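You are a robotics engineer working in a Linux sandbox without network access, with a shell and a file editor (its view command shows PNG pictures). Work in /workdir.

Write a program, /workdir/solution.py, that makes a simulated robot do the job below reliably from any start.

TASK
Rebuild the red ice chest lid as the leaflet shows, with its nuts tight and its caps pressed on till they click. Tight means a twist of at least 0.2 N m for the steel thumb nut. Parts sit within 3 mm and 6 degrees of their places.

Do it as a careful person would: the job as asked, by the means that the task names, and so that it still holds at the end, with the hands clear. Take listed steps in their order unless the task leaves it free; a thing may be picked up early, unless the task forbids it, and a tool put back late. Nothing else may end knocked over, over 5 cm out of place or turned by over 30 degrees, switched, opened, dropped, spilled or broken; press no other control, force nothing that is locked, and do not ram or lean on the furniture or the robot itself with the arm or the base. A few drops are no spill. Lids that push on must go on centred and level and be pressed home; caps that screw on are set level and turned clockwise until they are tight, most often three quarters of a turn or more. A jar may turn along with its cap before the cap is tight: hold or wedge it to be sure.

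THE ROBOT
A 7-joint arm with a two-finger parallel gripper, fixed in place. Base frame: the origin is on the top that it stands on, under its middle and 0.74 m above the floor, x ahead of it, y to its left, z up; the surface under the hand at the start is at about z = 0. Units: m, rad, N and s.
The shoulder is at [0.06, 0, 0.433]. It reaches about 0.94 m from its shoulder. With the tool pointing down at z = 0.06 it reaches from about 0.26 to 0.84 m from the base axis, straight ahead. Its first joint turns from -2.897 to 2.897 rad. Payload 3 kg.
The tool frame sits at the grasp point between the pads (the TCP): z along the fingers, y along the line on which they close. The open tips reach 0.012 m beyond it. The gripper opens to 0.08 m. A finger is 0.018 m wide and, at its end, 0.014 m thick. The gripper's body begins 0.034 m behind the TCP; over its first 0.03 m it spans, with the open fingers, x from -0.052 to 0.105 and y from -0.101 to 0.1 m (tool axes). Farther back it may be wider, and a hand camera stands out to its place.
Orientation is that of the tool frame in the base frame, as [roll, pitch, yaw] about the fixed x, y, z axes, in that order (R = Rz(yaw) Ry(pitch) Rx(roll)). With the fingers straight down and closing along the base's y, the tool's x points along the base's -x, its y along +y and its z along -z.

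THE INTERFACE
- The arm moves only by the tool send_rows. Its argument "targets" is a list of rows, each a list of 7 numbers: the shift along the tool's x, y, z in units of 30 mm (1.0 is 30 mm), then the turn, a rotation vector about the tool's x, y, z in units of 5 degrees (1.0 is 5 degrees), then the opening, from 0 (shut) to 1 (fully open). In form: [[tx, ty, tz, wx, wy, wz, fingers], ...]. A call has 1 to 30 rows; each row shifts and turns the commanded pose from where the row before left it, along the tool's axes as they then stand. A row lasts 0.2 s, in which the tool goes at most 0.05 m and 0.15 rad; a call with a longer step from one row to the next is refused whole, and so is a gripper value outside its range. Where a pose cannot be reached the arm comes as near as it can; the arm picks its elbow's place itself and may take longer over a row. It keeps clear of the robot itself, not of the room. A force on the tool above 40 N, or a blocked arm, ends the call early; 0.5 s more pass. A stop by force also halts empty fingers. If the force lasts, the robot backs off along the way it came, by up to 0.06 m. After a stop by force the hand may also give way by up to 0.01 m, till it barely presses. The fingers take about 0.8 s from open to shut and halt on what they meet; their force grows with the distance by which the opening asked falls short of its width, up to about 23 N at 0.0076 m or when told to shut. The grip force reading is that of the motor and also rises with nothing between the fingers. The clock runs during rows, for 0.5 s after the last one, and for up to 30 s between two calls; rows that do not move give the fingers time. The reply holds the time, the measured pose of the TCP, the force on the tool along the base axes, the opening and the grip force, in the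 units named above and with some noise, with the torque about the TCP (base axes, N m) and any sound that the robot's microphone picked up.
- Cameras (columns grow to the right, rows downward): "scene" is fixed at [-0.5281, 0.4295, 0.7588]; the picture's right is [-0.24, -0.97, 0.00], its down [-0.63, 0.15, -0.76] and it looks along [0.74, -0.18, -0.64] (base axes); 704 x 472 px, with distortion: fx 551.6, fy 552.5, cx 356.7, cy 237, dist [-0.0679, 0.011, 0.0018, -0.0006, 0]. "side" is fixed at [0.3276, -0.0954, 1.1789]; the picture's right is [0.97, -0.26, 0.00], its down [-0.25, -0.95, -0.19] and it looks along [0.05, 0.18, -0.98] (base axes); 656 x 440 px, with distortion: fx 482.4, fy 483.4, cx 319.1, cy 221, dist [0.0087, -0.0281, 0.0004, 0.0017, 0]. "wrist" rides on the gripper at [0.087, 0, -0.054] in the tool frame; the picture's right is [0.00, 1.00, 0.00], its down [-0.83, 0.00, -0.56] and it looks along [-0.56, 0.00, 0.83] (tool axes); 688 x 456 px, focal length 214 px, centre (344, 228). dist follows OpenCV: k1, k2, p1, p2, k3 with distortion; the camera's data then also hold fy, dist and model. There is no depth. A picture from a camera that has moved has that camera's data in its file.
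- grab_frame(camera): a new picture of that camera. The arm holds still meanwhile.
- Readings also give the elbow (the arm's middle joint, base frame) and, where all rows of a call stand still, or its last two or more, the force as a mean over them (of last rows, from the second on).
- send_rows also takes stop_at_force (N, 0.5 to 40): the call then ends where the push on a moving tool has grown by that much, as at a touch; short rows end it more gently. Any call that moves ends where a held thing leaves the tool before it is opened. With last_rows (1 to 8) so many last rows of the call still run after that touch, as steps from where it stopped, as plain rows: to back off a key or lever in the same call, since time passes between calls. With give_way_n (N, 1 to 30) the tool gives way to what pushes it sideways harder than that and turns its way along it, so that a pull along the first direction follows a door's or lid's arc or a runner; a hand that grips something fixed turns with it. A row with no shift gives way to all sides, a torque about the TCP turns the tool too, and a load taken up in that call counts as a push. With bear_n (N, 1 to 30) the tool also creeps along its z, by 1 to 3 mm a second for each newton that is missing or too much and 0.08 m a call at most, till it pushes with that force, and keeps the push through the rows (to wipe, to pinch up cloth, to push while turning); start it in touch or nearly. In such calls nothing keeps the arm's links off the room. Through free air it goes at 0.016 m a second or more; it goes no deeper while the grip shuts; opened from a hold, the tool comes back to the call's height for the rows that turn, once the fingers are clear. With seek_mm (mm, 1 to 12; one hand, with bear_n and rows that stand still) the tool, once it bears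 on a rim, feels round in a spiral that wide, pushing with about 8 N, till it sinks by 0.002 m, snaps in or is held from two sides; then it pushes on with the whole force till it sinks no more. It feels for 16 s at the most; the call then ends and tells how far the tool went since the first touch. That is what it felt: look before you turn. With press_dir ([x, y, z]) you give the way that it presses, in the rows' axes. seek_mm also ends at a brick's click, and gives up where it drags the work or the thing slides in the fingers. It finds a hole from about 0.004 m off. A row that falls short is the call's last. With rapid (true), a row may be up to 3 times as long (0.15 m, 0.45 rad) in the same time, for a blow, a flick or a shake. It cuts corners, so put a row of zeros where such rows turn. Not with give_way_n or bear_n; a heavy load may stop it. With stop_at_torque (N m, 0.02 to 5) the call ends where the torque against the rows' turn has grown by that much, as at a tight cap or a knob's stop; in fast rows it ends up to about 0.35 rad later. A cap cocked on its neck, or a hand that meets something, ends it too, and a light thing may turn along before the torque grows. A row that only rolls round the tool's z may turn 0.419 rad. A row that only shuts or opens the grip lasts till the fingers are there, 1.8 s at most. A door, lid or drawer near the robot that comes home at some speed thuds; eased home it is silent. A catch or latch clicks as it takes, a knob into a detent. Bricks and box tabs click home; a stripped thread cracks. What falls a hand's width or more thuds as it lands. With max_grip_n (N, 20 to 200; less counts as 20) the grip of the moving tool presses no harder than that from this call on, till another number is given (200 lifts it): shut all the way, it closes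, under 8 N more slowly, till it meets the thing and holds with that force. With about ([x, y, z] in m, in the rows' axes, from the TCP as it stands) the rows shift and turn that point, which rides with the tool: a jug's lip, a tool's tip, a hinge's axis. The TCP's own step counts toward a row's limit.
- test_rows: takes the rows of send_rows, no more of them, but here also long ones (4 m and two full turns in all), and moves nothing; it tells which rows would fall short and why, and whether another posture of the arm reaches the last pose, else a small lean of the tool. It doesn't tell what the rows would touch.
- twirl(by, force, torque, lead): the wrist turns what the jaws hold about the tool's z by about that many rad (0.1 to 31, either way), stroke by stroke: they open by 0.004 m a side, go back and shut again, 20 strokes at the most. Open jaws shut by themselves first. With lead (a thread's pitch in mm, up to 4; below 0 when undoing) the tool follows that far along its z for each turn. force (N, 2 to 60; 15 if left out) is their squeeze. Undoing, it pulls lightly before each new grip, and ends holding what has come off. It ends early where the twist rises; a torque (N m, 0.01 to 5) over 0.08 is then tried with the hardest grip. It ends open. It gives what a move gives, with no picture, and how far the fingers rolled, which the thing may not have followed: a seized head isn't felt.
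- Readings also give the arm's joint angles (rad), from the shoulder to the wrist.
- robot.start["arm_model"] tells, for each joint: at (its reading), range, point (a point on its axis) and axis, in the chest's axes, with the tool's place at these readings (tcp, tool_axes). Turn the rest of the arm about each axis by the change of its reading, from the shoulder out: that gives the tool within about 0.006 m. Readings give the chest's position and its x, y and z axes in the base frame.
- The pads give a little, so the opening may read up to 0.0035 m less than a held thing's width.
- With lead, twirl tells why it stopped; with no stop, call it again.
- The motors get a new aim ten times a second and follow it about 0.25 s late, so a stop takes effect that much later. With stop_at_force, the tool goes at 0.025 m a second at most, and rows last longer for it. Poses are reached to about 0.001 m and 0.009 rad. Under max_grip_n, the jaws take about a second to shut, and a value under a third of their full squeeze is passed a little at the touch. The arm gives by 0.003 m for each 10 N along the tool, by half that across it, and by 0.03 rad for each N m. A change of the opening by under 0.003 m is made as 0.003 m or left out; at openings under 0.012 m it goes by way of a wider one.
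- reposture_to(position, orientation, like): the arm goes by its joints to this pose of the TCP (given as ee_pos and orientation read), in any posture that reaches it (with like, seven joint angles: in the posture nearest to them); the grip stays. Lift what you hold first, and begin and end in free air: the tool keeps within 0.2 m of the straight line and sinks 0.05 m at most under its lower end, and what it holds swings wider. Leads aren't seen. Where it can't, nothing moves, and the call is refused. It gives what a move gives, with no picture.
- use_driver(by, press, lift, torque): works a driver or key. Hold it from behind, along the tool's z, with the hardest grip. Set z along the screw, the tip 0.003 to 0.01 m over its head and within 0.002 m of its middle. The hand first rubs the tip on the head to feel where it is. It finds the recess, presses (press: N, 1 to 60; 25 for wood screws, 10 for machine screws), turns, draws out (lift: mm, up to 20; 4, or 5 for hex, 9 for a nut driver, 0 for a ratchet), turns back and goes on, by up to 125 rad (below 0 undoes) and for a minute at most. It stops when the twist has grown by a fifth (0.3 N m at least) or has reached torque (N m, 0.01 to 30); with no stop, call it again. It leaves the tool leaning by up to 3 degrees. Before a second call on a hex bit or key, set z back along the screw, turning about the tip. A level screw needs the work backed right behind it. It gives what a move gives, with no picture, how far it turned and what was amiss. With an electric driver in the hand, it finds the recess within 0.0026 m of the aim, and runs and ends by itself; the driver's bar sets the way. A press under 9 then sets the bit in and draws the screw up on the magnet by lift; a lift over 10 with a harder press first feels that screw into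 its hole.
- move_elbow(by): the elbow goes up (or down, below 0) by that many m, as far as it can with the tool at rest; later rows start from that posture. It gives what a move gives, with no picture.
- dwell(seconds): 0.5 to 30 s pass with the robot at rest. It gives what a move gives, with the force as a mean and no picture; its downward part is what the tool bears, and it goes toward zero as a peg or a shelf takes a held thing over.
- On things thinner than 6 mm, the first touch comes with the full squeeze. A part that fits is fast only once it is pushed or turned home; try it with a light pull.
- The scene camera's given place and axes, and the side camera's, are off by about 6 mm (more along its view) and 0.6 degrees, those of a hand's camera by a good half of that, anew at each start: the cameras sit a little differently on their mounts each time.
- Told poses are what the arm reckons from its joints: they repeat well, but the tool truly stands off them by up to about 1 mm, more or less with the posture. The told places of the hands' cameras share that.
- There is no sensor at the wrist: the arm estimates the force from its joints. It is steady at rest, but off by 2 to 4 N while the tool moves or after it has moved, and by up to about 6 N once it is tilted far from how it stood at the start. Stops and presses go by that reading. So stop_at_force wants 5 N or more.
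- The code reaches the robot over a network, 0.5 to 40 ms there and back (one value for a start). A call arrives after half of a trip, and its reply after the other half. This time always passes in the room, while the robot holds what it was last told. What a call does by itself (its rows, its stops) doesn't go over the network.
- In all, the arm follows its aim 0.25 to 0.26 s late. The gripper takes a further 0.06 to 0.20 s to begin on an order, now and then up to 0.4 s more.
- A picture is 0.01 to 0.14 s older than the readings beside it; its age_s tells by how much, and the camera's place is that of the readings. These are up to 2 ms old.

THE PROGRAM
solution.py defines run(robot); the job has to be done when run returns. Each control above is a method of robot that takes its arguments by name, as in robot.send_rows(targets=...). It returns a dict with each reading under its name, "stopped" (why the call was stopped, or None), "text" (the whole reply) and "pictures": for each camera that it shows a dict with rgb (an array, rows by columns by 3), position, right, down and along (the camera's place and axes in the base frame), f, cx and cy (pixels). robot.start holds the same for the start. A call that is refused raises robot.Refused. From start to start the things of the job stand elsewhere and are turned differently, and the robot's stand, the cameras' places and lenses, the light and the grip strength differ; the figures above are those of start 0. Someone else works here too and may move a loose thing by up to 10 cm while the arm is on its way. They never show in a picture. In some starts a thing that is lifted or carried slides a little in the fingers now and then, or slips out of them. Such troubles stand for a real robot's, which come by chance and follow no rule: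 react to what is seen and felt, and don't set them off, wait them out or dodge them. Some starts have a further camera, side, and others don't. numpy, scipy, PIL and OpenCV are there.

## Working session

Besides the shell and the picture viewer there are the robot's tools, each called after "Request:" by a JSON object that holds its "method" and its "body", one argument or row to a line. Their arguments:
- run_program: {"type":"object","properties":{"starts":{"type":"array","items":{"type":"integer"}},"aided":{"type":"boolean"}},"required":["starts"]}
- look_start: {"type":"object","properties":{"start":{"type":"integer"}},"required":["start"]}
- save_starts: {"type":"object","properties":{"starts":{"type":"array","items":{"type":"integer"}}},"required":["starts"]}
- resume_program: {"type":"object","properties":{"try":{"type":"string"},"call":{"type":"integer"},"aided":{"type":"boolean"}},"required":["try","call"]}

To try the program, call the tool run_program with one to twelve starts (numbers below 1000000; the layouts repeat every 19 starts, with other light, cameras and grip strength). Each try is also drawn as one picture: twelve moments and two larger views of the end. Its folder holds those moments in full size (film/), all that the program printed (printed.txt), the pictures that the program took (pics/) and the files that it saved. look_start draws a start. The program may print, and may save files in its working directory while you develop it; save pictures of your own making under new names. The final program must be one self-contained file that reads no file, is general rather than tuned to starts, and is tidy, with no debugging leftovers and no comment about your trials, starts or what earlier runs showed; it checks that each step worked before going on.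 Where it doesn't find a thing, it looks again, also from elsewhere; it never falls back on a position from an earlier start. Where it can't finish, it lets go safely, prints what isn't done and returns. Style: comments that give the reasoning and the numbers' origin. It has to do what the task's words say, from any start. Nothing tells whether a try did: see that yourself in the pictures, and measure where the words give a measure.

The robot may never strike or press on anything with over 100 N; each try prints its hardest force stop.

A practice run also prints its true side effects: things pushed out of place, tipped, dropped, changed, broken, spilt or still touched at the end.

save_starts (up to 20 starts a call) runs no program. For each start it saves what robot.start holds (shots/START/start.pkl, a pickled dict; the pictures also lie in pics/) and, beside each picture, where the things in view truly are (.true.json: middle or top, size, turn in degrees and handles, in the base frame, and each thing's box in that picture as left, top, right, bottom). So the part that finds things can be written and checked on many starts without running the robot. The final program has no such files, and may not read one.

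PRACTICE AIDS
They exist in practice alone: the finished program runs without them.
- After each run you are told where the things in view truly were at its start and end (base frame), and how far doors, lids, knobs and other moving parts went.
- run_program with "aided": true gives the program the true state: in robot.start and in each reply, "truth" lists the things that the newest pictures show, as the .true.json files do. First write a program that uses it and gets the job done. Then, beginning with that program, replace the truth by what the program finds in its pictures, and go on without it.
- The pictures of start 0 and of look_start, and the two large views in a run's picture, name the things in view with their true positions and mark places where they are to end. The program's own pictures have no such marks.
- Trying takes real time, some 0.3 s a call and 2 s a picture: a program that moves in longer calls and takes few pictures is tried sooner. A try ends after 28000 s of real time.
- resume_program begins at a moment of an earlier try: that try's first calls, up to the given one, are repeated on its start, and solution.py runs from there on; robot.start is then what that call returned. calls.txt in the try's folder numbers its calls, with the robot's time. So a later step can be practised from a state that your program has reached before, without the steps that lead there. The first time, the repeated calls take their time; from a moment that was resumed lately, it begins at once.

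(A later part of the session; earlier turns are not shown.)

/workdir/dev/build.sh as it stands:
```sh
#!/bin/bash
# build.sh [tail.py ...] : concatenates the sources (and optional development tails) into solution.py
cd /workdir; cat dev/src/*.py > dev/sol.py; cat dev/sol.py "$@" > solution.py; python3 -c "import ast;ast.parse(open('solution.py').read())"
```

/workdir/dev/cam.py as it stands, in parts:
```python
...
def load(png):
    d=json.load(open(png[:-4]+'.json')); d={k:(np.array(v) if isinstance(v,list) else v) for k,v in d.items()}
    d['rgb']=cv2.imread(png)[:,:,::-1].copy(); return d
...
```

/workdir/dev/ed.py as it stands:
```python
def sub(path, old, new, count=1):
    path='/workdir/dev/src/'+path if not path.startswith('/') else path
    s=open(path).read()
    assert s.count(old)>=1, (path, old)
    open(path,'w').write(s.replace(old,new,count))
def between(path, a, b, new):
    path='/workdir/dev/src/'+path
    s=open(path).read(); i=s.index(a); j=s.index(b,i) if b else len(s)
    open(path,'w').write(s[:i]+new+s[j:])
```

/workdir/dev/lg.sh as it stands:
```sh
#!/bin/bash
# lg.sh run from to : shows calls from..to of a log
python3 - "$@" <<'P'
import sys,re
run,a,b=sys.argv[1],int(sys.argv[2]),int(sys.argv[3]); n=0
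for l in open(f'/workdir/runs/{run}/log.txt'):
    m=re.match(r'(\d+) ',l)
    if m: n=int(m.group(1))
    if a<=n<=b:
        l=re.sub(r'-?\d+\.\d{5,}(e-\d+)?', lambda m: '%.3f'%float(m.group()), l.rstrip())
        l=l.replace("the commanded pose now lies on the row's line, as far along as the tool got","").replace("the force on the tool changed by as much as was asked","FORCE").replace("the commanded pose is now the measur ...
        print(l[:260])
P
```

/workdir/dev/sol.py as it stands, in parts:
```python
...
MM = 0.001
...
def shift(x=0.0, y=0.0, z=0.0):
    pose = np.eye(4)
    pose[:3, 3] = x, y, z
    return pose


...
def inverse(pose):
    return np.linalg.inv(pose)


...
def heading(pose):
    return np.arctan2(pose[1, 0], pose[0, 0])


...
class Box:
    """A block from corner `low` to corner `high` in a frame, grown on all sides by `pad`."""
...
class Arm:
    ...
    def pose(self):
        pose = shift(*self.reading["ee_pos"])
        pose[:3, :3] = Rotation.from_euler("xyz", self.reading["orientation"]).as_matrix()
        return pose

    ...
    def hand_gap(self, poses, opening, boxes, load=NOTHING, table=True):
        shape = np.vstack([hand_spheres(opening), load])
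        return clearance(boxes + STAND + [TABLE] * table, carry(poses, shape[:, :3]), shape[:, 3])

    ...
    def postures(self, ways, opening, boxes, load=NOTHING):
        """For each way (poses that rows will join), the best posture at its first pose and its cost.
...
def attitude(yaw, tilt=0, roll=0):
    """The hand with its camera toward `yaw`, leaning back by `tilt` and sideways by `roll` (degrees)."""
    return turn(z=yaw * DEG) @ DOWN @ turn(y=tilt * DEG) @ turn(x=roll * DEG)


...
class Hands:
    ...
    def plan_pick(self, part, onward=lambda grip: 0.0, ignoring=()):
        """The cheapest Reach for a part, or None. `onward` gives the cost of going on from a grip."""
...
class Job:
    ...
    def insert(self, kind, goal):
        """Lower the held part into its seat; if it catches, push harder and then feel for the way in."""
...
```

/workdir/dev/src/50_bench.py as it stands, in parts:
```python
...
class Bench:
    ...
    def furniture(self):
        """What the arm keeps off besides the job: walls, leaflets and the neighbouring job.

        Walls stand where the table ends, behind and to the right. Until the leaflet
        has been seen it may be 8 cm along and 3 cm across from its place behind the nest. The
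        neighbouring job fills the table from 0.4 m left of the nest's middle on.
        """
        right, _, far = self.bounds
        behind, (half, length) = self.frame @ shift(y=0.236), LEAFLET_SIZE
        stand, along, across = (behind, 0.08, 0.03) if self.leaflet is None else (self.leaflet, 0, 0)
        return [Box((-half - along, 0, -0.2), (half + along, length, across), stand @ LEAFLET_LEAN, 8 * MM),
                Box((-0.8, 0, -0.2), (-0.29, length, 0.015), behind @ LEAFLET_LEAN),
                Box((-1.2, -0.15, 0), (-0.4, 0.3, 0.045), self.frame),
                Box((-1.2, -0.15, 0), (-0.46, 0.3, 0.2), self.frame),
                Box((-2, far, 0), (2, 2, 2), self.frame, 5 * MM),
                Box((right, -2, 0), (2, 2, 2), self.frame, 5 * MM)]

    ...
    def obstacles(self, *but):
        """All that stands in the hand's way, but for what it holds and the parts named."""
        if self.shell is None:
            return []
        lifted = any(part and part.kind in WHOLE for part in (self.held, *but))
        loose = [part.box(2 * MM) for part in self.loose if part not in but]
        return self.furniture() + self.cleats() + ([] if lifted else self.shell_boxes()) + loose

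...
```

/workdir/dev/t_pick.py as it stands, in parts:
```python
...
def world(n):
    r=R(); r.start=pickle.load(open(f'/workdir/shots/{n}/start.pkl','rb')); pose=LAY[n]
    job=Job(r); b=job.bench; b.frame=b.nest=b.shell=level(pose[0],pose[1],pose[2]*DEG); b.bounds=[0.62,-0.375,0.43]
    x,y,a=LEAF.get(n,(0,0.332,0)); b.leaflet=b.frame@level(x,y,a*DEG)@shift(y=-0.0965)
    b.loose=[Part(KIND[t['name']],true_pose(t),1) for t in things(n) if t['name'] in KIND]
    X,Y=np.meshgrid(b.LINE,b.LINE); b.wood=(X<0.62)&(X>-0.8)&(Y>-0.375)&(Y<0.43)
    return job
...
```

```bash
cd /workdir; grep -h "DRAG\|FAILED\|touch\|PICKED" runs/021_start{1,2,13,9,12,4}/log.txt | cut -c1-240
```

```text
# DRAG long foam [ 0.44 -0.46] (array([ 0.,  0., -1.]), array([15.  , 25.98]))
# touch [ 0.14  0.12 -1.3 ]
# DRAGGED long foam expected [ 454.7  -429.5    15.25] -99.83723415541391 truth ([0.45, -0.438, 0.015], -100.0, 0)
# DRAG hinge [ 0.9  -0.02] (array([ 0.53,  0.22, -0.82]), array([ -65.  , -112.58]))
# touch [-0.09 -0.9  -0.93]
# DRAGGED hinge expected [ 823.32 -143.06    6.  ] 145.3971049480111 truth ([0.83, -0.135, 0.006], 141.0, 0)
# DRAG hinge [ 0.88 -0.06] (array([ 0.17,  0.19, -0.97]), array([-15.53, -57.96]))
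# touch [ 0.39 -0.58 -0.41]
# DRAGGED hinge expected [ 855.07 -114.96    6.  ] 58.03437389614678 truth ([0.866, -0.08, 0.006], 61.0, 0)
# DRAG long foam [0.3  0.44] (array([-0.,  0., -1.]), array([ 15.  , -25.98]))
# touch [-0.21  0.18 -1.3 ]
# DRAGGED long foam expected [314.1  409.6   15.25] 93.33361433923587 truth ([0.304, 0.429, 0.015], 93.0, 0)
# DRAG long foam [0.17 0.43] (array([-0.,  0., -1.]), array([-25.98, -15.  ]))
# touch [ 0.42 -0.06 -1.5 ]
# DRAGGED long foam expected [146.5  410.7   15.25] 87.1640911769709 truth ([0.156, 0.419, 0.015], 87.0, 0)
# FAILED the fingers did not get down to the nut
# DRAG cap [0.18 0.12] (array([-0.56, -0.11, -0.82]), array([130.,   0.]))
# touch [1.12 0.4  0.21]
# DRAGGED cap expected [309.98 119.99   8.5 ] -8.999732448654541 truth ([0.197, 0.122, 0.009], -92.0, 90)
# DRAG short foam [ 0.54 -0.4 ] (array([-0.,  0., -1.]), array([ 21.21, -21.21]))
# touch [ 0.14  0.27 -1.7 ]
# DRAGGED short foam expected [ 562.7  -423.5    15.25] 95.67741871375492 truth ([0.547, -0.408, 0.015], 96.0, 0)
# DRAG hinge [ 0.37 -0.07] (array([-0.,  0., -1.]), array([30.,  0.]))
# touch [-0.17  0.08 -2.  ]
# DRAGGED hinge expected [403.68 -65.72   6.  ] -26.955766758997495 truth ([0.442, -0.083, 0.006], -29.0, 0)
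# DRAG latch [ 0.04 -0.22] (array([-0.,  0., -1.]), array([-23.29, -86.93]))
# touch [-0.27 -0.53  0.2 ]
# DRAGGED latch expected [  31.8  -222.64    7.5 ] -153.1598632037241 truth ([0.035, -0.217, 0.008], -153.0, 0)
# DRAG nut [ 0.12 -0.24] (array([-0.,  0., -1.]), array([-63.64, -63.64]))
# touch [ 0.12 -0.34 -0.1 ]
# DRAGGED nut expected [ 113.1 -249.9    9. ] 44.00005921495631 truth ([0.116, -0.248, 0.009], 44.0, 0)
# DRAG cap [ 0.21 -0.33] (array([ 0.,  0., -1.]), array([ -7.76, -28.98]))
# touch [-0.02 -0.43 -0.3 ]
# DRAGGED cap expected [ 206.  -336.4    8.5] 37.99995997277269 truth ([0.206, -0.339, 0.009], 38.0, 0)
# DRAG liner [ 0.67 -0.23] (array([-0.,  0., -1.]), array([ 0., 30.]))
# touch [0.39 0.16 0.4 ]
# DRAGGED liner expected [ 670.9 -203.6   15.5] -98.75505805153601 truth ([0.67, -0.204, 0.016], -99.0, 0)
```

```bash
cd /workdir/dev; python3 - <<'P'
from ed import *
sub('50_bench.py','''                Box((-2, far, 0), (2, 2, 2), self.frame, 5 * MM),
                Box((right, -2, 0), (2, 2, 2), self.frame, 5 * MM)]''','''                Box((-2, far, 0), (2, 2, 2), self.frame),
                Box((right, -2, 0), (2, 2, 2), self.frame)]''')
sub('50_bench.py','Walls stand where the table ends, behind and to the right.','Walls stand 1 cm beyond where the table ends, behind and to the right.')
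P
bash build.sh; cat > t_far.py <<'P'
from t_pick import *
for n in (2,13):
    job=world(n); b=job.bench; H=job.hands; arm=job.arm
    for p in b.loose:
        if p.kind=='hinge' and (inverse(b.frame)@p.pose)[1,3]>0.3:
            print(n,H.plan_pick(p,ignoring=b.loose), 'part yaw in bench',np.degrees(heading(inverse(b.frame)@p.pose)).round())
            boxes=b.obstacles(*b.loose)
            for back in (0,0.01,0.02):
              for tilt in (-15,0,15,30,43,49):
                for op in (0.06,):
                  yaws=np.arange(0,360,5)
                  poses=np.array([p.pose@shift(0,0.004,0.016)@attitude(y,tilt) for y in yaws])
                  d=np.array([shift(*b.frame[:3,:3]@(0,-back,0))@q for q in poses])
                  c=arm.postures(d[:,None],op,boxes)[1]
                  g=arm.hand_gap(d,op,boxes)
                  print('  nearer',back,'tilt',tilt,'ok yaws',yaws[np.isfinite(c)].tolist(),'| free',yaws[g>0].tolist())
P
python3 t_far.py
```

```text
2 None part yaw in bench -170.0
  nearer 0 tilt -15 ok yaws [] | free []
  nearer 0 tilt 0 ok yaws [] | free []
  nearer 0 tilt 15 ok yaws [] | free []
  nearer 0 tilt 30 ok yaws [] | free []
  nearer 0 tilt 43 ok yaws [] | free [305, 310]
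  nearer 0 tilt 49 ok yaws [] | free [300, 305, 310]
  nearer 0.01 tilt -15 ok yaws [] | free []
  nearer 0.01 tilt 0 ok yaws [] | free []
  nearer 0.01 tilt 15 ok yaws [] | free []
  nearer 0.01 tilt 30 ok yaws [] | free [310, 315]
  nearer 0.01 tilt 43 ok yaws [] | free [305, 310, 315, 320]
  nearer 0.01 tilt 49 ok yaws [] | free [300, 305, 310, 315, 320]
  nearer 0.02 tilt -15 ok yaws [] | free [135, 140]
  nearer 0.02 tilt 0 ok yaws [] | free []
  nearer 0.02 tilt 15 ok yaws [] | free []
  nearer 0.02 tilt 30 ok yaws [] | free [310, 315, 320, 325]
  nearer 0.02 tilt 43 ok yaws [] | free [305, 310, 315, 320, 325, 330]
  nearer 0.02 tilt 49 ok yaws [] | free [300, 305, 310, 315, 320, 325, 330]
13 None part yaw in bench 103.0
  nearer 0 tilt -15 ok yaws [] | free [210, 215, 220, 225, 230, 235, 240, 245, 250, 255, 260, 265, 270, 275, 280, 285, 290, 295, 300, 305]
  nearer 0 tilt 0 ok yaws [] | free [215, 220, 225, 230, 235, 240, 245, 250, 255, 260, 265, 270, 275, 280, 285, 290, 295]
  nearer 0 tilt 15 ok yaws [] | free [30, 35, 40, 45, 110, 115, 120, 125]
  nearer 0 tilt 30 ok yaws [] | free [20, 25, 30, 35, 40, 45, 50, 55, 60, 65, 70, 75, 80]
  nearer 0 tilt 43 ok yaws [] | free [15, 20, 25, 30, 35, 40, 45, 50, 55, 60, 65, 70, 75, 80]
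  nearer 0 tilt 49 ok yaws [] | free [15, 20, 25, 30, 35, 40, 45, 50, 55, 60, 65, 70, 75, 80]
  nearer 0.01 tilt -15 ok yaws [] | free [205, 210, 215, 220, 225, 230, 235, 240, 245, 250, 255, 260, 265, 270, 275, 280, 285, 290, 295, 300, 305]
  nearer 0.01 tilt 0 ok yaws [] | free [115, 210, 215, 220, 225, 230, 235, 240, 245, 250, 255, 260, 265, 270, 275, 280, 285, 290, 295]
  nearer 0.01 tilt 15 ok yaws [] | free [25, 30, 35, 40, 45, 105, 110, 115, 120, 125, 265]
  nearer 0.01 tilt 30 ok yaws [] | free [15, 20, 25, 30, 35, 40, 45, 50, 55, 60, 65, 70, 75, 80, 85, 90, 95, 100, 105, 110]
  nearer 0.01 tilt 43 ok yaws [] | free [15, 20, 25, 30, 35, 40, 45, 50, 55, 60, 65, 70, 75, 80, 85, 90]
  nearer 0.01 tilt 49 ok yaws [] | free [10, 15, 20, 25, 30, 35, 40, 45, 50, 55, 60, 65, 70, 75, 80, 85, 90]
  nearer 0.02 tilt -15 ok yaws [] | free [200, 205, 210, 215, 220, 225, 230, 235, 240, 245, 250, 255, 260, 265, 270, 275, 280, 285, 290, 295, 300, 305]
  nearer 0.02 tilt 0 ok yaws [] | free [25, 110, 115, 205, 210, 215, 220, 225, 230, 235, 240, 245, 250, 255, 260, 265, 270, 275, 280, 285, 290, 295]
  nearer 0.02 tilt 15 ok yaws [255, 260, 265] | free [20, 25, 30, 35, 40, 45, 100, 105, 110, 115, 120, 125, 250, 255, 260, 265]
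  nearer 0.02 tilt 30 ok yaws [] | free [15, 20, 25, 30, 35, 40, 45, 50, 55, 60, 65, 70, 75, 80, 85, 90, 95, 100, 105, 110, 115]
  nearer 0.02 tilt 43 ok yaws [] | free [10, 15, 20, 25, 30, 35, 40, 45, 50, 55, 60, 65, 70, 75, 80, 85, 90, 95, 100, 105]
  nearer 0.02 tilt 49 ok yaws [] | free [5, 10, 15, 20, 25, 30, 35, 40, 45, 50, 55, 60, 65, 70, 75, 80, 85, 90, 95, 100]
```

```bash
cd /workdir; ls shots/13/pics shots/2/pics
```

```text
shots/13/pics:
000_scene.json
000_scene.png
000_scene.true.json
000_side.json
000_side.png
000_side.true.json
000_wrist.json
000_wrist.png
000_wrist.true.json

shots/2/pics:
000_scene.json
000_scene.png
000_scene.true.json
000_side.json
000_side.png
000_side.true.json
000_wrist.json
000_wrist.png
000_wrist.true.json
```

```bash
cd /workdir; for d in runs/*/; do if [ -f $d/log.txt ]; then c=$(grep -c "left the tool\|thud" $d/log.txt); n=$(grep -c "200 ->\| 22 ->" $d/log.txt); echo "$d drops=$c grips=$n lines=$(wc -l < $d/log.txt)"; fi; done; grep -h "left the tool\|thud" runs/*/log.txt | cut -c1-330
```

```text
runs/009_start3/ drops=0 grips=0 lines=68
runs/010_start19/ drops=0 grips=0 lines=36
runs/010_start20/ drops=0 grips=0 lines=29
runs/010_start21/ drops=0 grips=0 lines=30
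runs/010_start22/ drops=0 grips=0 lines=68
runs/010_start24/ drops=0 grips=0 lines=48
runs/010_start25/ drops=0 grips=0 lines=37
runs/010_start26/ drops=0 grips=0 lines=47
runs/010_start27/ drops=0 grips=0 lines=34
runs/011_start17/ drops=0 grips=0 lines=41
runs/012_start17/ drops=0 grips=0 lines=466
runs/013_start17/ drops=0 grips=0 lines=3
runs/014_start17/ drops=0 grips=0 lines=103
runs/015_start17/ drops=0 grips=0 lines=79
runs/016_start29/ drops=1 grips=0 lines=40
runs/017_start29/ drops=0 grips=0 lines=70
runs/017_start38/ drops=6 grips=0 lines=988
runs/017_start39/ drops=1 grips=0 lines=728
runs/017_start40/ drops=4 grips=0 lines=263
runs/017_start42/ drops=6 grips=0 lines=1040
runs/017_start46/ drops=1 grips=0 lines=946
runs/017_start49/ drops=10 grips=0 lines=470
runs/017_start56/ drops=6 grips=0 lines=393
runs/018_start46/ drops=2 grips=0 lines=161
runs/019_start46/ drops=0 grips=0 lines=105
runs/020_start58/ drops=0 grips=4 lines=349
runs/020_start64/ drops=4 grips=34 lines=958
runs/021_start1/ drops=0 grips=0 lines=38
runs/021_start12/ drops=0 grips=0 lines=29
runs/021_start13/ drops=0 grips=0 lines=32
runs/021_start2/ drops=0 grips=0 lines=31
runs/021_start4/ drops=0 grips=0 lines=97
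runs/021_start7/ drops=0 grips=27 lines=303
runs/021_start9/ drops=0 grips=0 lines=52
33 t59 send_rows [0.0, -0.0, -54.0, 0.0, 0.0, 0.0, 0.0, 3] -> [0.3264, -0.0547, 0.0822] F [2.1, 0.9, -2.9] T [-0.12, 0.17, 0.08] op 0.0 30.3 <<stopped in row 3: the held thing left the tool; the commanded pose is now the measured one>>
65 t104 send_rows [0.0, 0.0, -54.0, 0.0, 0.0, 0.0, 36.0, 4] -> [0.4014, 0.3864, 0.0296] F [0.7, 2.2, 1.0] T [-0.27, 0.06, -0.13] op 0.0345 2.2 <<stopped in row 1: the held thing left the tool; the commanded pose is now the measured one>>
##  a move with the long foam went wrong: stopped in row 1: the held thing left the tool; the commanded pose is now the measured one; trying again
105 t166 send_rows [0.0, 0.0, -54.0, 0.0, 0.0, 0.0, 36.0, 4] -> [0.439, 0.3858, 0.0425] F [-1.8, 3.8, 0.2] T [-0.45, -0.25, -0.07] op 0.0361 1.8 <<stopped in row 2: the held thing left the tool; the commanded pose is now the measured one>>
##  a move with the long foam went wrong: stopped in row 2: the held thing left the tool; the commanded pose is now the measured one; trying again
116 t180 send_rows [0.0, 0.0, 0.0, 0.0, 0.0, 0.0, 36.0, 1] -> [0.4393, 0.386, 0.0293] F [-0.32, 2.05, 1.43] T [0.02, 0.04, 0.03] op 0.0368 2.1 <<stopped in row 1: the held thing left the tool; the commanded pose is now the measured one>>
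178 t260 send_rows [0.0, 0.0, 0.0, 0.0, 0.0, 0.0, 36.0, 1] -> [0.4807, 0.4164, 0.0291] F [-1.52, 0.52, 0.06] T [-0.15, -0.23, 0.0] op 0.0313 14.1 <<stopped in row 1: the held thing left the tool; the commanded pose is now the measured one>>
144 t231 send_rows [0.0, 0.0, 0.0, 0.0, 0.0, 0.0, 36.0, 1] -> [0.5105, -0.0851, 0.0296] F [0.37, 0.6, 3.17] T [-0.11, 0.21, 0.05] op 0.037 2.7 <<stopped in row 1: the held thing left the tool; the commanded pose is now the measured one>>
59 t110 send_rows [0.0, 0.0, 0.0, 0.0, 0.0, 0.0, 36.0, 1] -> [0.4338, 0.1637, 0.0291] F [0.88, 1.84, 1.2] T [-0.19, 0.12, 0.06] op 0.0353 2.5 <<stopped in row 1: the held thing left the tool; the commanded pose is now the measured one>>
80 t135 send_rows [0.0, 0.0, 0.0, 0.0, 0.0, 0.0, 36.0, 1] -> [0.7213, -0.1482, 0.0297] F [-0.38, 0.37, 2.01] T [0.04, -0.15, 0.04] op 0.0344 2.6 <<stopped in row 1: the held thing left the tool; the commanded pose is now the measured one>>
100 t160 send_rows [0.0, 0.0, 0.0, 0.0, 0.0, 0.0, 36.0, 1] -> [0.5928, 0.0071, 0.0284] F [0.28, 0.45, 2.19] T [-0.24, -0.08, -0.14] op 0.0367 1.8 <<stopped in row 1: the held thing left the tool; the commanded pose is now the measured one>>
138 t221 send_rows [0.0, 0.0, 0.0, 0.0, 0.0, 0.0, 36.0, 1] -> [0.3365, -0.263, 0.0296] F [-0.46, 0.45, 2.06] T [-0.03, -0.09, -0.04] op 0.0362 1.9 <<stopped in row 1: the held thing left the tool; the commanded pose is now the measured one>>
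231 t397 send_rows [0.0, 0.0, -54.0, 0.0, 0.0, 0.0, 36.0, 3] -> [0.1371, -0.3231, 0.0317] F [-1.0, -0.1, -1.2] T [0.18, -0.04, -0.18] op 0.036 1.9 <<stopped in row 1: the held thing left the tool; the commanded pose is now the measured one>>
##  a move with the short foam went wrong: stopped in row 1: the held thing left the tool; the commanded pose is now the measured one; trying again
242 t411 send_rows [0.0, 0.0, 0.0, 0.0, 0.0, 0.0, 36.0, 1] -> [0.0919, -0.3208, 0.0293] F [-1.03, 0.96, 0.46] T [-0.1, -0.16, 0.29] op 0.0348 3.1 <<stopped in row 1: the held thing left the tool; the commanded pose is now the measured one>>
460 t772 send_rows [0.0, -0.0, -50.0, 0.0, 0.0, 0.0, 0.0, 3] -> [0.0411, -0.221, 0.0708] F [0.9, -0.9, -0.4] T [0.12, 0.06, -0.25] op 0.0 0.1 <<stops so far: 1, the hardest at 40 N | stopped in row 1: the held thing left the tool; the commanded pose is now the measured one>>
735 t1246 reposture_to [0.393, -0.259, 0.154] -> [0.453, -0.1617, 0.1301] F [0.3, -1.1, 1.1] T [0.34, 0.07, -0.18] op 0.0 24.1 q [-0.39, 0.36, 0.0, 2.61, 0.03, 0.17, -0.59] <<stops so far: 1, the hardest at 40 N | stopped: the held thing left the tool; the commanded pose is now the measured one>>
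##  the arm was stopped on its way: the held thing left the tool; the commanded pose is now the measured one; trying again
159 t262 send_rows [0.0, 0.0, 0.0, 0.0, 0.0, 0.0, 36.0, 1] -> [0.4081, -0.2881, 0.0298] F [1.09, -0.69, -0.08] T [-0.21, 0.1, 0.14] op 0.0301 8.4 <<stopped in row 1: the held thing left the tool; the commanded pose is now the measured one>>
34 t73 send_rows [0.0, 0.0, 0.0, 0.0, 0.0, 0.0, 36.0, 1] -> [0.6059, -0.012, 0.0293] F [-1.19, 1.22, -0.76] T [-0.17, -0.03, 0.01] op 0.0337 3.4 <<stopped in row 1: the held thing left the tool; the commanded pose is now the measured one>>
92 t169 send_rows [0.0, 0.0, 0.0, 0.0, 0.0, 0.0, 36.0, 1] -> [0.5404, 0.0815, 0.0259] F [-2.13, 0.42, 2.45] T [0.01, -0.17, -0.13] op 0.0346 3.8 <<stopped in row 1: the held thing left the tool; the commanded pose is now the measured one>>
111 t197 send_rows [0.0, 0.0, 0.0, 0.0, 0.0, 0.0, 36.0, 1] -> [0.5424, 0.084, 0.0264] F [-1.61, 1.12, 3.39] T [-0.06, -0.2, -0.17] op 0.0347 3.5 <<stopped in row 1: the held thing left the tool; the commanded pose is now the measured one>>
127 t222 send_rows [0.0, 0.0, 0.0, 0.0, 0.0, 0.0, 36.0, 1] -> [0.6049, -0.0115, 0.0291] F [-2.04, 1.18, -0.49] T [-0.15, -0.21, -0.08] op 0.0349 4.3 <<stopped in row 1: the held thing left the tool; the commanded pose is now the measured one>>
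146 t246 send_rows [0.0, 0.0, 0.0, 0.0, 0.0, 0.0, 59.0, 1] -> [0.4671, 0.1778, 0.0298] F [-2.24, 0.56, -0.03] T [0.03, -0.13, 0.08] op 0.0506 3.4 <<stopped in row 1: the held thing left the tool; the commanded pose is now the measured one>>
153 t253 send_rows [-0.1, 0.0, 18.5, 0.0, 0.0, 0.0, 59.0, 7] 6 -> [0.4185, -0.0509, 0.0453] F [-1.9, 0.6, -0.8] T [-0.04, -0.24, 0.08] op 0.059 1.4 <<stopped in row 6: the held thing left the tool; the commanded pose is now the measured one>>
167 t271 send_rows [0.0, 0.0, 0.0, 0.0, 0.0, 0.0, 36.0, 1] -> [0.8528, -0.1818, 0.0317] F [-0.93, 0.83, 1.35] T [0.03, -0.02, 0.04] op 0.0349 2.3 <<stopped in row 1: the held thing left the tool; the commanded pose is now the measured one>>
188 t297 send_rows [0.0, 0.0, 0.0, 0.0, 0.0, 0.0, 36.0, 1] -> [0.5447, 0.0834, 0.0274] F [-1.63, 0.63, 1.82] T [0.0, -0.13, -0.14] op 0.0344 4.1 <<stopped in row 1: the held thing left the tool; the commanded pose is now the measured one>>
204 t326 send_rows [0.0, 0.0, 0.0, 0.0, 0.0, 0.0, 36.0, 1] -> [0.5473, 0.0882, 0.0264] F [-0.82, 0.42, 2.48] T [-0.17, -0.07, -0.03] op 0.0338 4.9 <<stopped in row 1: the held thing left the tool; the commanded pose is now the measured one>>
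216 t339 send_rows [0.0, 0.0, 0.0, 0.0, 0.0, 0.0, 36.0, 1] -> [0.4215, 0.1645, 0.0296] F [-0.24, 1.29, 0.44] T [-0.12, -0.01, 0.14] op 0.0342 3.2 <<stopped in row 1: the held thing left the tool; the commanded pose is now the measured one>>
58 t105 reposture_to [0.325, -0.405, 0.114] -> [0.3343, -0.5461, 0.0886] F [0.7, 0.2, -1.0] T [-0.06, 0.01, 0.02] op 0.036 2.1 q [-1.11, 0.77, 0.0, 1.92, 0.01, 0.46, -2.95] <<stopped: the held thing left the tool; the commanded pose is now the measured one>>
##  the arm was stopped on its way: the held thing left the tool; the commanded pose is now the measured one; trying again
69 t121 send_rows [0.0, 0.0, 0.0, 0.0, 0.0, 0.0, 36.0, 1] -> [0.3035, -0.5888, 0.0293] F [0.01, 0.09, 1.25] T [0.12, -0.01, 0.15] op 0.036 2.5 <<stopped in row 1: the held thing left the tool; the commanded pose is now the measured one>>
71 t122 send_rows [0.0, -0.0, -54.0, 0.0, 0.0, 0.0, 36.0, 4] -> [0.3037, -0.589, 0.076] F [0.2, 0.0, -0.7] T [0.08, -0.07, -0.06] op 0.036 1.9 <<stopped in row 4: the held thing left the tool; the commanded pose is now the measured one>>
##  a move with the short foam went wrong: stopped in row 4: the held thing left the tool; the commanded pose is now the measured one; trying again
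82 t137 send_rows [0.0, 0.0, 0.0, 0.0, 0.0, 0.0, 36.0, 1] -> [0.304, -0.5884, 0.0301] F [-0.54, 1.32, 0.71] T [-0.09, -0.07, 0.13] op 0.0289 10.3 <<stopped in row 1: the held thing left the tool; the commanded pose is now the measured one>>
22 t22 send_rows [0.0, 0.0, 0.0, 0.0, 0.0, 0.0, 30.0, 1] -> [0.5305, 0.0924, 0.0294] F [1.02, -2.18, 0.32] T [0.27, -0.09, 0.25] op 0.0322 4.6 <<stops so far: 1, the hardest at 40 N | stopped in row 1: the held thing left the tool; the commanded pose is now the measured one>>
40 t37 send_rows [0.0, 0.0, 0.0, 0.0, 0.0, 0.0, 33.0, 1] -> [0.5314, 0.0935, 0.0299] F [-0.2, 0.3, 0.65] T [-0.11, -0.18, 0.07] op 0.0283 10.6 <<stops so far: 1, the hardest at 40 N | stopped in row 1: the held thing left the tool; the commanded pose is now the measured one>>
334 t537 send_rows [-0.0, -0.0, 0.0, 0.0, 0.0, 290.0, 0.0, 13] 0.3 -> [-0.0019, -0.3245, 0.0559] F [-0.1, 0.7, 0.2] T [0.07, -0.13, -0.23] op 0.0 21.7 <<stopped in row 13: the held thing left the tool; the commanded pose is now the measured one>>
338 t549 send_rows [0.3, -0.5, -54.7, 0.4, -0.4, 179.9, 0.0, 27] -> [-0.0017, -0.3247, 0.1094] F [0.4, 2.0, -2.1] T [-0.18, 0.02, -0.24] op 0.0 22.1 <<heard: thud, thud, thud, thud>>
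458 t736 reposture_to [0.082, -0.363, 0.248] -> [0.082, -0.4022, 0.2499] F [-0.4, 1.1, -2.2] T [0.08, -0.01, -0.12] op 0.0 21.6 q [-1.42, -0.08, -0.09, 2.71, -0.02, 0.51, -1.54] <<heard: thud | stopped: the held thing left the tool; the commanded pose is now the measured one>>
##  the arm was stopped on its way: the held thing left the tool; the commanded pose is now the measured one; trying again
```

```bash
cd /workdir; bash dev/lg.sh 017_start42 452 480; echo ....; bash dev/lg.sh 017_start42 728 760; echo ....; bash dev/lg.sh 016_start29 25 40;  python3 - <<'P'
import pickle,sys
sys.path.insert(0,'dev')
for r in ('017_start42','020_start64'):
    try: s=pickle.load(open(f'runs/{r}/state.pkl','rb'))
    except Exception as e: print(r,e); continue
    seen=set()
    for p in s['pics']:
        for t in p['truth'] or []:
            if t['tilt']>5 and (k:=(t['name'],tuple(round(x,2) for x in t['centre']),t['tilt'])) not in seen:
                seen.add(k); print(r,p['n'],t['name'],t['centre'],t['tilt'])
P
```

```text
452 t764 repo [0.157,-0.32,0.092] -> [0.1572,-0.3197,0.0919] F [-0.8,-0.1,-0.5] T [0.15,-0.16,-0.28] op 0.0664 0.1 q [-1.59,0.43,0.11,2.7,-1.12,0.12,-2.22] <<stops so far: 1,the hardest at 40 N>>
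453 t766 repo [0.041,-0.22,0.088] -> [0.041,-0.2204,0.0887] F [0.1,-1.6,-0.1] T [0.32,-0.19,-0.21] op 0.0664 0.0 q [-2.26,0.45,0.24,2.78,-2.24,0.13,-1.9] <<stops so far: 1,the hardest at 40 N>>
454 grab_frame pic 150
# inspect latch {('hinge',0): (0.23,49),('hinge',3.142): (0.57,113),('latch',0): (0.9,173),('latch',3.142): (0.41,80)} [-0.17 -0.63  0.  ]
455 t768 rows [0.5,0.4,50.0,0.0,-0.0,2.9,66.0,3] -> [0.0407,-0.2213,0.0386] F [-2.0,0.4,0.6] T [0.01,-0.2,0.0] op 0.0664 0.0 <<stops so far: 1,the hardest at 40 N>>
456 t769 rows [0.0,-0.0,25.0,0.0,0.0,0.0,66.0,2] 6 -> [0.0404,-0.2213,0.0129] F [0.2,0.3,1.5] T [0.09,0.14,-0.01] op 0.0664 0.1 <<stops so far: 1,the hardest at 40 N>>
457 t771 rows [0.0,0.0,0.0,0.0,0.0,0.0,0.0,1] -> [0.0403,-0.2213,0.0129] F [0.15,0.37,1.72] T [0.09,0.15,0.0] op 0.0512 31.1 <<stops so far: 1,the hardest at 40 N>>
458 grab_frame pic 151
459 t772 rows [0.0,0.0,-54.0,0.0,0.0,0.0,0.0,4] -> [0.0411,-0.2215,0.0676] F [-0.1,-0.3,-0.8] T [0.03,-0.01,-0.16] op 0.0468 0.0 <<stops so far: 1,the hardest at 40 N>>
   inhand [16.9  6.  53.1] yaw -3.3 tilt 3
##  a move with the latch went wrong: it left the fingers; trying again
460 t772 rows [0.0,-0.0,-50.0,0.0,0.0,0.0,0.0,3] -> [0.0411,-0.221,0.0708] F [0.9,-0.9,-0.4] T [0.12,0.06,-0.25] op 0.0 0.1 <<stops so far: 1,the hardest at 40 N | stopped in row 1: the held thing left the tool; >>
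461 t774 rows [0.0,0.0,0.0,0.0,0.0,0.0,80.0,1] -> [0.0411,-0.221,0.0706] F [0.84,-0.86,-0.37] T [0.12,0.05,-0.26] op 0.0796 0.0 <<stops so far: 1,the hardest at 40 N>>
462 t778 repo [0.041,-0.365,0.093] -> [0.0412,-0.3651,0.0934] F [-1.1,1.5,0.5] T [-0.3,-0.14,-0.11] op 0.0796 0.0 q [-1.57,0.58,-0.04,2.27,-0.0,0.99,-0.03] <<stops so far: 1,the hardest at 40 N>>
463 grab_frame pic 152
464 t780 repo [0.184,-0.222,0.093] -> [0.1845,-0.2226,0.0932] F [-0.3,-1.5,-0.2] T [0.22,-0.25,-0.02] op 0.0796 0.1 q [-0.97,0.41,0.1,2.71,-0.9,0.74,0.01] <<stops so far: 1,the hardest at 40 N>>
465 grab_frame pic 153
466 t786 repo [0.042,-0.26,0.096] -> [0.0417,-0.2602,0.0958] F [-1.8,1.0,0.3] T [-0.15,-0.01,-0.25] op 0.0796 0.2 q [-1.64,0.32,-0.0,2.85,-0.06,0.32,-3.15] <<stops so far: 1,the hardest at 40 N>>
467 grab_frame pic 154
# search [ 0.04 -0.22  0.05] 3 [('latch',[0.046,-0.24],0.78),('nut',[0.047,-0.146],0.83),('nut',[0.122,-0.242],0.83)]
468 t791 rows [0.0,0.0,0.0,0.0,0.0,0.0,66.0,1] -> [0.0418,-0.2602,0.0958] F [-1.92,0.96,0.14] T [-0.13,-0.04,-0.26] op 0.0656 0.0 <<stops so far: 1,the hardest at 40 N>>
469 t795 repo [0.045,-0.239,0.088] -> [0.0449,-0.2395,0.0887] F [-1.2,-0.1,-0.3] T [0.1,-0.27,-0.22] op 0.0656 0.0 q [-2.11,0.45,0.15,2.74,-2.18,0.08,-1.77] <<stops so far: 1,the hardest at 40 N>>
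470 grab_frame pic 155
# inspect latch {('hinge',0): (0.27,57),('hinge',3.142): (0.57,113),('latch',0): (0.93,178),('latch',3.142): (0.43,85)} [-0.39 -0.95  0.  ]
471 t796 rows [0.7,0.7,50.0,0.0,0.0,-0.8,66.0,3] -> [0.0448,-0.2401,0.0378] F [-2.4,-0.3,-0.3] T [0.24,-0.22,0.1] op 0.0656 0.0 <<stops so far: 1,the hardest at 40 N>>
472 t798 rows [0.0,-0.0,25.0,0.0,0.0,0.0,66.0,2] 6 -> [0.045,-0.2403,0.0132] F [0.8,0.5,0.1] T [0.05,0.29,-0.04] op 0.0656 0.0 <<stops so far: 1,the hardest at 40 N>>
473 t799 rows [0.0,0.0,0.0,0.0,0.0,0.0,0.0,1] -> [0.045,-0.2404,0.0133] F [0.33,0.43,0.27] T [0.09,0.2,-0.06] op 0.0512 30.7 <<stops so far: 1,the hardest at 40 N>>
474 grab_frame pic 156
475 t801 rows [0.0,0.0,-54.0,0.0,0.0,0.0,0.0,4] -> [0.0451,-0.2398,0.0678] F [-0.9,0.6,-0.7] T [0.03,-0.07,-0.21] op 0.0512 30.5 <<stops so far: 1,the hardest at 40 N>>
   inhand [-0.8  0.8 -0. ] yaw 0.4 tilt 0
476 t803 repo [0.24,-0.263,0.075] -> [0.2401,-0.2633,0.0749] F [-1.7,1.0,-1.1] T [-0.19,-0.04,-0.23] op 0.0512 30.4 q [-1.32,0.5,0.09,2.7,-1.13,0.05,-1.9] <<stops so far: 1,the hardest at 40 N>>
   inhand [-0.1  0.6 -0.1] yaw 1.0 tilt 4
477 t805 repo [0.39,-0.182,0.089] -> [0.39,-0.1816,0.0892] F [-1.7,0.5,-0.4] T [-0.21,-0.26,0.03] op 0.0512 31.2 q [-0.51,0.45,0.01,2.7,0.0,-0.01,-2.1] <<stops so far: 1,the hardest at 40 N>>
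   inhand [-0.4  0.8 -0.6] yaw 0.7 tilt 0
478 grab_frame pic 157
# shell 0.95 77 [-0.29  0.27 -0.01 -0.39] [0.12 0.2  0.1  2.  ]
479 t806 rows [0.3,-0.3,29.0,-0.0,0.0,0.0,0.0,2] -> [0.3901,-0.1821,0.0599] F [-1.0,-0.4,0.4] T [0.12,-0.18,-0.05] op 0.0512 30.6 <<stops so far: 1,the hardest at 40 N>>
   inhand [0.1 0.8 0.2] yaw 0.6 tilt 0
480 t809 rows [-0.0,0.0,22.5,0.0,0.0,0.0,0.0,8] 6 -> [0.3903,-0.1825,0.0394] F [-0.8,-0.9,1.7] T [0.3,0.15,-0.01] op 0.0512 31.1 <<stops so far: 1,the hardest at 40 N | stopped in row 8: FORCE; >>
   inhand [-0.3  1.  -0.4] yaw 0.6 tilt 0
# down [-0.09 -0.6   0.1 ] [-0.02 -0.23 -0.06]
....
728 t1237 repo [0.48,0.041,0.104] -> [0.479,0.0408,0.103] F [-0.4,-0.6,-0.4] T [0.19,-0.05,-0.26] op 0.032 0.1 q [0.08,0.44,0.01,2.59,-0.02,0.1,-0.41] <<stops so far: 1,the hardest at 40 N>>
729 grab_frame pic 176
# inspect liner {('liner',0): (0.78,129)} [2.14 0.4  0.  ]
730 t1238 rows [-2.1,-0.7,50.0,0.0,0.0,-0.2,31.4,3] -> [0.4823,0.042,0.0532] F [-0.5,-0.4,0.3] T [0.26,0.09,-0.02] op 0.032 0.1 <<stops so far: 1,the hardest at 40 N>>
731 t1240 rows [0.0,-0.0,25.0,0.0,0.0,0.0,31.4,2] 6 -> [0.4815,0.0423,0.0285] F [0.2,0.8,0.5] T [0.13,-0.14,0.14] op 0.032 0.0 <<stops so far: 1,the hardest at 40 N>>
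732 t1241 rows [0.0,0.0,0.0,0.0,0.0,0.0,0.0,1] -> [0.4814,0.0425,0.0285] F [0.14,0.89,1.09] T [-0.41,0.08,0.06] op 0.0176 31.0 <<stops so far: 1,the hardest at 40 N>>
733 grab_frame pic 177
734 t1242 rows [0.0,0.0,-54.0,0.0,0.0,0.0,0.0,4] -> [0.4816,0.0413,0.082] F [-1.5,-0.2,-1.6] T [0.21,0.02,-0.01] op 0.0176 30.6 <<stops so far: 1,the hardest at 40 N>>
   inhand [ 2.9  0.2 -1. ] yaw -0.1 tilt 0
735 t1246 repo [0.393,-0.259,0.154] -> [0.453,-0.1617,0.1301] F [0.3,-1.1,1.1] T [0.34,0.07,-0.18] op 0.0 24.1 q [-0.39,0.36,0.0,2.61,0.03,0.17,-0.59] <<stops so far: 1,the hardest at 40 N | stopped: the held thing left the tool; >>
   inhand [-18.1  13.5  76.3] yaw -9.2 tilt 19
##  the arm was stopped on its way: the held thing left the tool; ; trying again
736 t1247 rows [0.0,0.0,0.0,0.0,0.0,0.0,80.0,1] -> [0.4543,-0.158,0.1294] F [-0.01,-0.95,1.58] T [0.13,0.04,-0.06] op 0.0796 0.1 <<stops so far: 1,the hardest at 40 N>>
737 t1251 repo [0.453,-0.14,0.138] -> [0.4532,-0.1398,0.1382] F [0.5,-0.4,-0.1] T [0.05,0.0,0.04] op 0.0796 0.0 q [-0.32,0.32,-0.02,2.64,0.02,0.18,1.21] <<stops so far: 1,the hardest at 40 N>>
738 grab_frame pic 178
739 t1254 repo [0.525,-0.038,0.093] -> [0.5248,-0.038,0.0932] F [-0.9,-3.3,0.1] T [0.34,-0.16,-0.05] op 0.0796 0.0 q [0.47,0.7,-0.37,2.14,-0.41,0.83,-0.57] <<stops so far: 1,the hardest at 40 N>>
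740 grab_frame pic 179
741 t1259 repo [0.491,-0.161,0.096] -> [0.4907,-0.1609,0.0962] F [-0.3,0.1,0.6] T [-0.1,0.02,-0.05] op 0.0796 0.1 q [-0.29,0.57,-0.04,2.24,-0.14,0.67,-3.35] <<stops so far: 1,the hardest at 40 N>>
742 grab_frame pic 180
# search [ 0.45 -0.16  0.1 ] 3 [('liner',[0.491,-0.119],0.44),('latch',[0.333,-0.132],0.6),('hinge',[0.571,-0.2],0.5)]
743 t1266 rows [0.0,0.0,0.0,0.0,0.0,0.0,31.4,1] -> [0.4906,-0.161,0.0962] F [-0.37,0.1,0.5] T [-0.11,0.03,-0.06] op 0.0312 0.1 <<stops so far: 1,the hardest at 40 N>>
744 t1267 repo [0.491,-0.119,0.103] -> [0.4911,-0.1188,0.1038] F [-1.1,-0.5,-0.4] T [0.2,-0.2,-0.19] op 0.0312 0.0 q [-0.29,0.47,0.01,2.51,-0.05,0.16,-3.22] <<stops so far: 1,the hardest at 40 N>>
745 grab_frame pic 181
# inspect liner {('liner',0): (0.27,43)} [-1.25 -5.61  0.  ]
##  the liner is not where it was seen; trying again
746 t1268 rows [0.0,0.0,0.0,0.0,0.0,0.0,80.0,1] -> [0.491,-0.1188,0.1036] F [-1.12,-0.44,-0.36] T [0.19,-0.21,-0.19] op 0.08 0.0 <<stops so far: 1,the hardest at 40 N>>
747 t1276 repo [0.491,-0.097,0.138] -> [0.4907,-0.0965,0.1381] F [0.3,-1.5,0.5] T [0.19,-0.06,-0.19] op 0.08 0.0 q [-0.21,0.35,-0.0,2.56,0.01,0.23,1.34] <<stops so far: 1,the hardest at 40 N>>
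748 grab_frame pic 182
749 t1279 repo [0.562,0.005,0.093] -> [0.5618,0.0051,0.0929] F [-0.2,-2.5,-0.5] T [0.16,0.13,-0.1] op 0.08 0.0 q [0.48,0.76,-0.31,1.98,-0.36,0.95,-0.56] <<stops so far: 1,the hardest at 40 N>>
750 grab_frame pic 183
751 t1284 repo [0.493,-0.118,0.103] -> [0.4927,-0.1186,0.103] F [0.0,0.4,0.2] T [-0.02,0.06,-0.06] op 0.08 0.2 q [-0.32,0.48,0.04,2.5,-0.08,0.17,-3.34] <<stops so far: 1,the hardest at 40 N>>
752 grab_frame pic 184
# search [ 0.49 -0.12  0.  ] 3 [('liner',[0.497,-0.133],0.44),('cap',[0.551,-0.21],0.63)]
753 t1290 rows [0.0,0.0,0.0,0.0,0.0,0.0,31.4,1] -> [0.4929,-0.1184,0.1029] F [-0.56,0.52,0.2] T [0.04,0.08,-0.01] op 0.0312 0.0 <<stops so far: 1,the hardest at 40 N>>
754 t1291 repo [0.482,-0.13,0.104] -> [0.4813,-0.1294,0.1036] F [0.3,0.8,0.5] T [0.15,0.02,-0.15] op 0.0312 0.0 q [-0.31,0.46,0.01,2.53,-0.03,0.14,-3.21] <<stops so far: 1,the hardest at 40 N>>
755 grab_frame pic 185
# inspect liner {('liner',0): (0.33,45)} [ 3.78 -1.45  0.  ]
##  the liner is not where it was seen; trying again
756 t1293 rows [0.0,0.0,0.0,0.0,0.0,0.0,80.0,1] -> [0.4814,-0.1293,0.1034] F [0.37,0.79,0.48] T [0.16,0.02,-0.16] op 0.0796 0.1 <<stops so far: 1,the hardest at 40 N>>
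757 t1300 repo [0.496,-0.11,0.138] -> [0.4964,-0.1107,0.1378] F [-0.2,-0.5,1.0] T [0.18,0.06,-0.05] op 0.0796 0.1 q [-0.23,0.37,-0.01,2.53,0.03,0.24,1.3] <<stops so far: 1,the hardest at 40 N>>
758 grab_frame pic 186
759 t1303 repo [0.548,-0.044,0.136] -> [0.548,-0.0442,0.1363] F [0.1,-0.3,0.5] T [0.23,0.02,-0.1] op 0.0796 0.0 q [0.26,0.49,-0.28,2.27,-0.31,0.59,-0.77] <<stops so far: 1,the hardest at 40 N>>
760 grab_frame pic 187
....
25 grab_frame pic 10
26 t50 rows [0.0,0.0,0.0,0.0,0.0,0.0,31.4,1] -> [0.3792,-0.4211,0.2392] F [1.4,0.63,-0.68] T [-0.22,0.04,0.15] op 0.0316 0.0
27 t54 repo [0.325,-0.054,0.103] -> [0.3256,-0.0539,0.1038] F [2.8,0.4,-1.1] T [-0.02,0.17,0.03] op 0.0316 0.0 q [-0.5,0.39,-0.02,2.75,-1.84,-0.0,1.28]
28 grab_frame pic 11
# inspect liner {'liner': (0.76,115)} [ 0.86 -0.19]
29 t55 rows [-0.8,-0.2,50.0,0.0,-0.0,0.7,31.4,3] -> [0.3267,-0.0543,0.0531] F [0.7,2.2,0.3] T [-0.24,0.08,0.0] op 0.0316 0.1
30 t56 rows [0.0,-0.0,25.0,0.0,0.0,0.0,31.4,1] 6 -> [0.3266,-0.0546,0.0288] F [1.3,2.4,1.2] T [-0.21,0.21,0.08] op 0.0316 0.1
31 t57 rows [0.0,0.0,0.0,0.0,0.0,0.0,0.0,1] -> [0.3266,-0.0546,0.0288] F [1.45,2.33,0.62] T [-0.29,0.6,0.06] op 0.0177 39.0
32 grab_frame pic 12
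# held 0.87 59 [ 1.3  -0.27  0.24 -1.16] [0.42 0.07 0.16 2.56]
33 t59 rows [0.0,-0.0,-54.0,0.0,0.0,0.0,0.0,3] -> [0.3264,-0.0547,0.0822] F [2.1,0.9,-2.9] T [-0.12,0.17,0.08] op 0.0 30.3 <<stopped in row 3: the held thing left the tool; >>
017_start42 738 lid liner [0.469, -0.145, 0.041] 19
020_start64 341 long foam block [-0.104, -0.513, -0.719] 90
020_start64 341 short foam block [-0.246, -0.372, -0.725] 180
020_start64 341 short foam block [-0.406, -0.297, -0.725] 180
020_start64 341 latch catch [-0.287, -0.298, -0.735] 169
020_start64 360 steel thumb nut [0.082, -0.428, 0.104] 20
020_start64 383 steel thumb nut [0.082, -0.425, 0.099] 20
020_start64 479 steel thumb nut [0.083, -0.432, 0.1] 22
```

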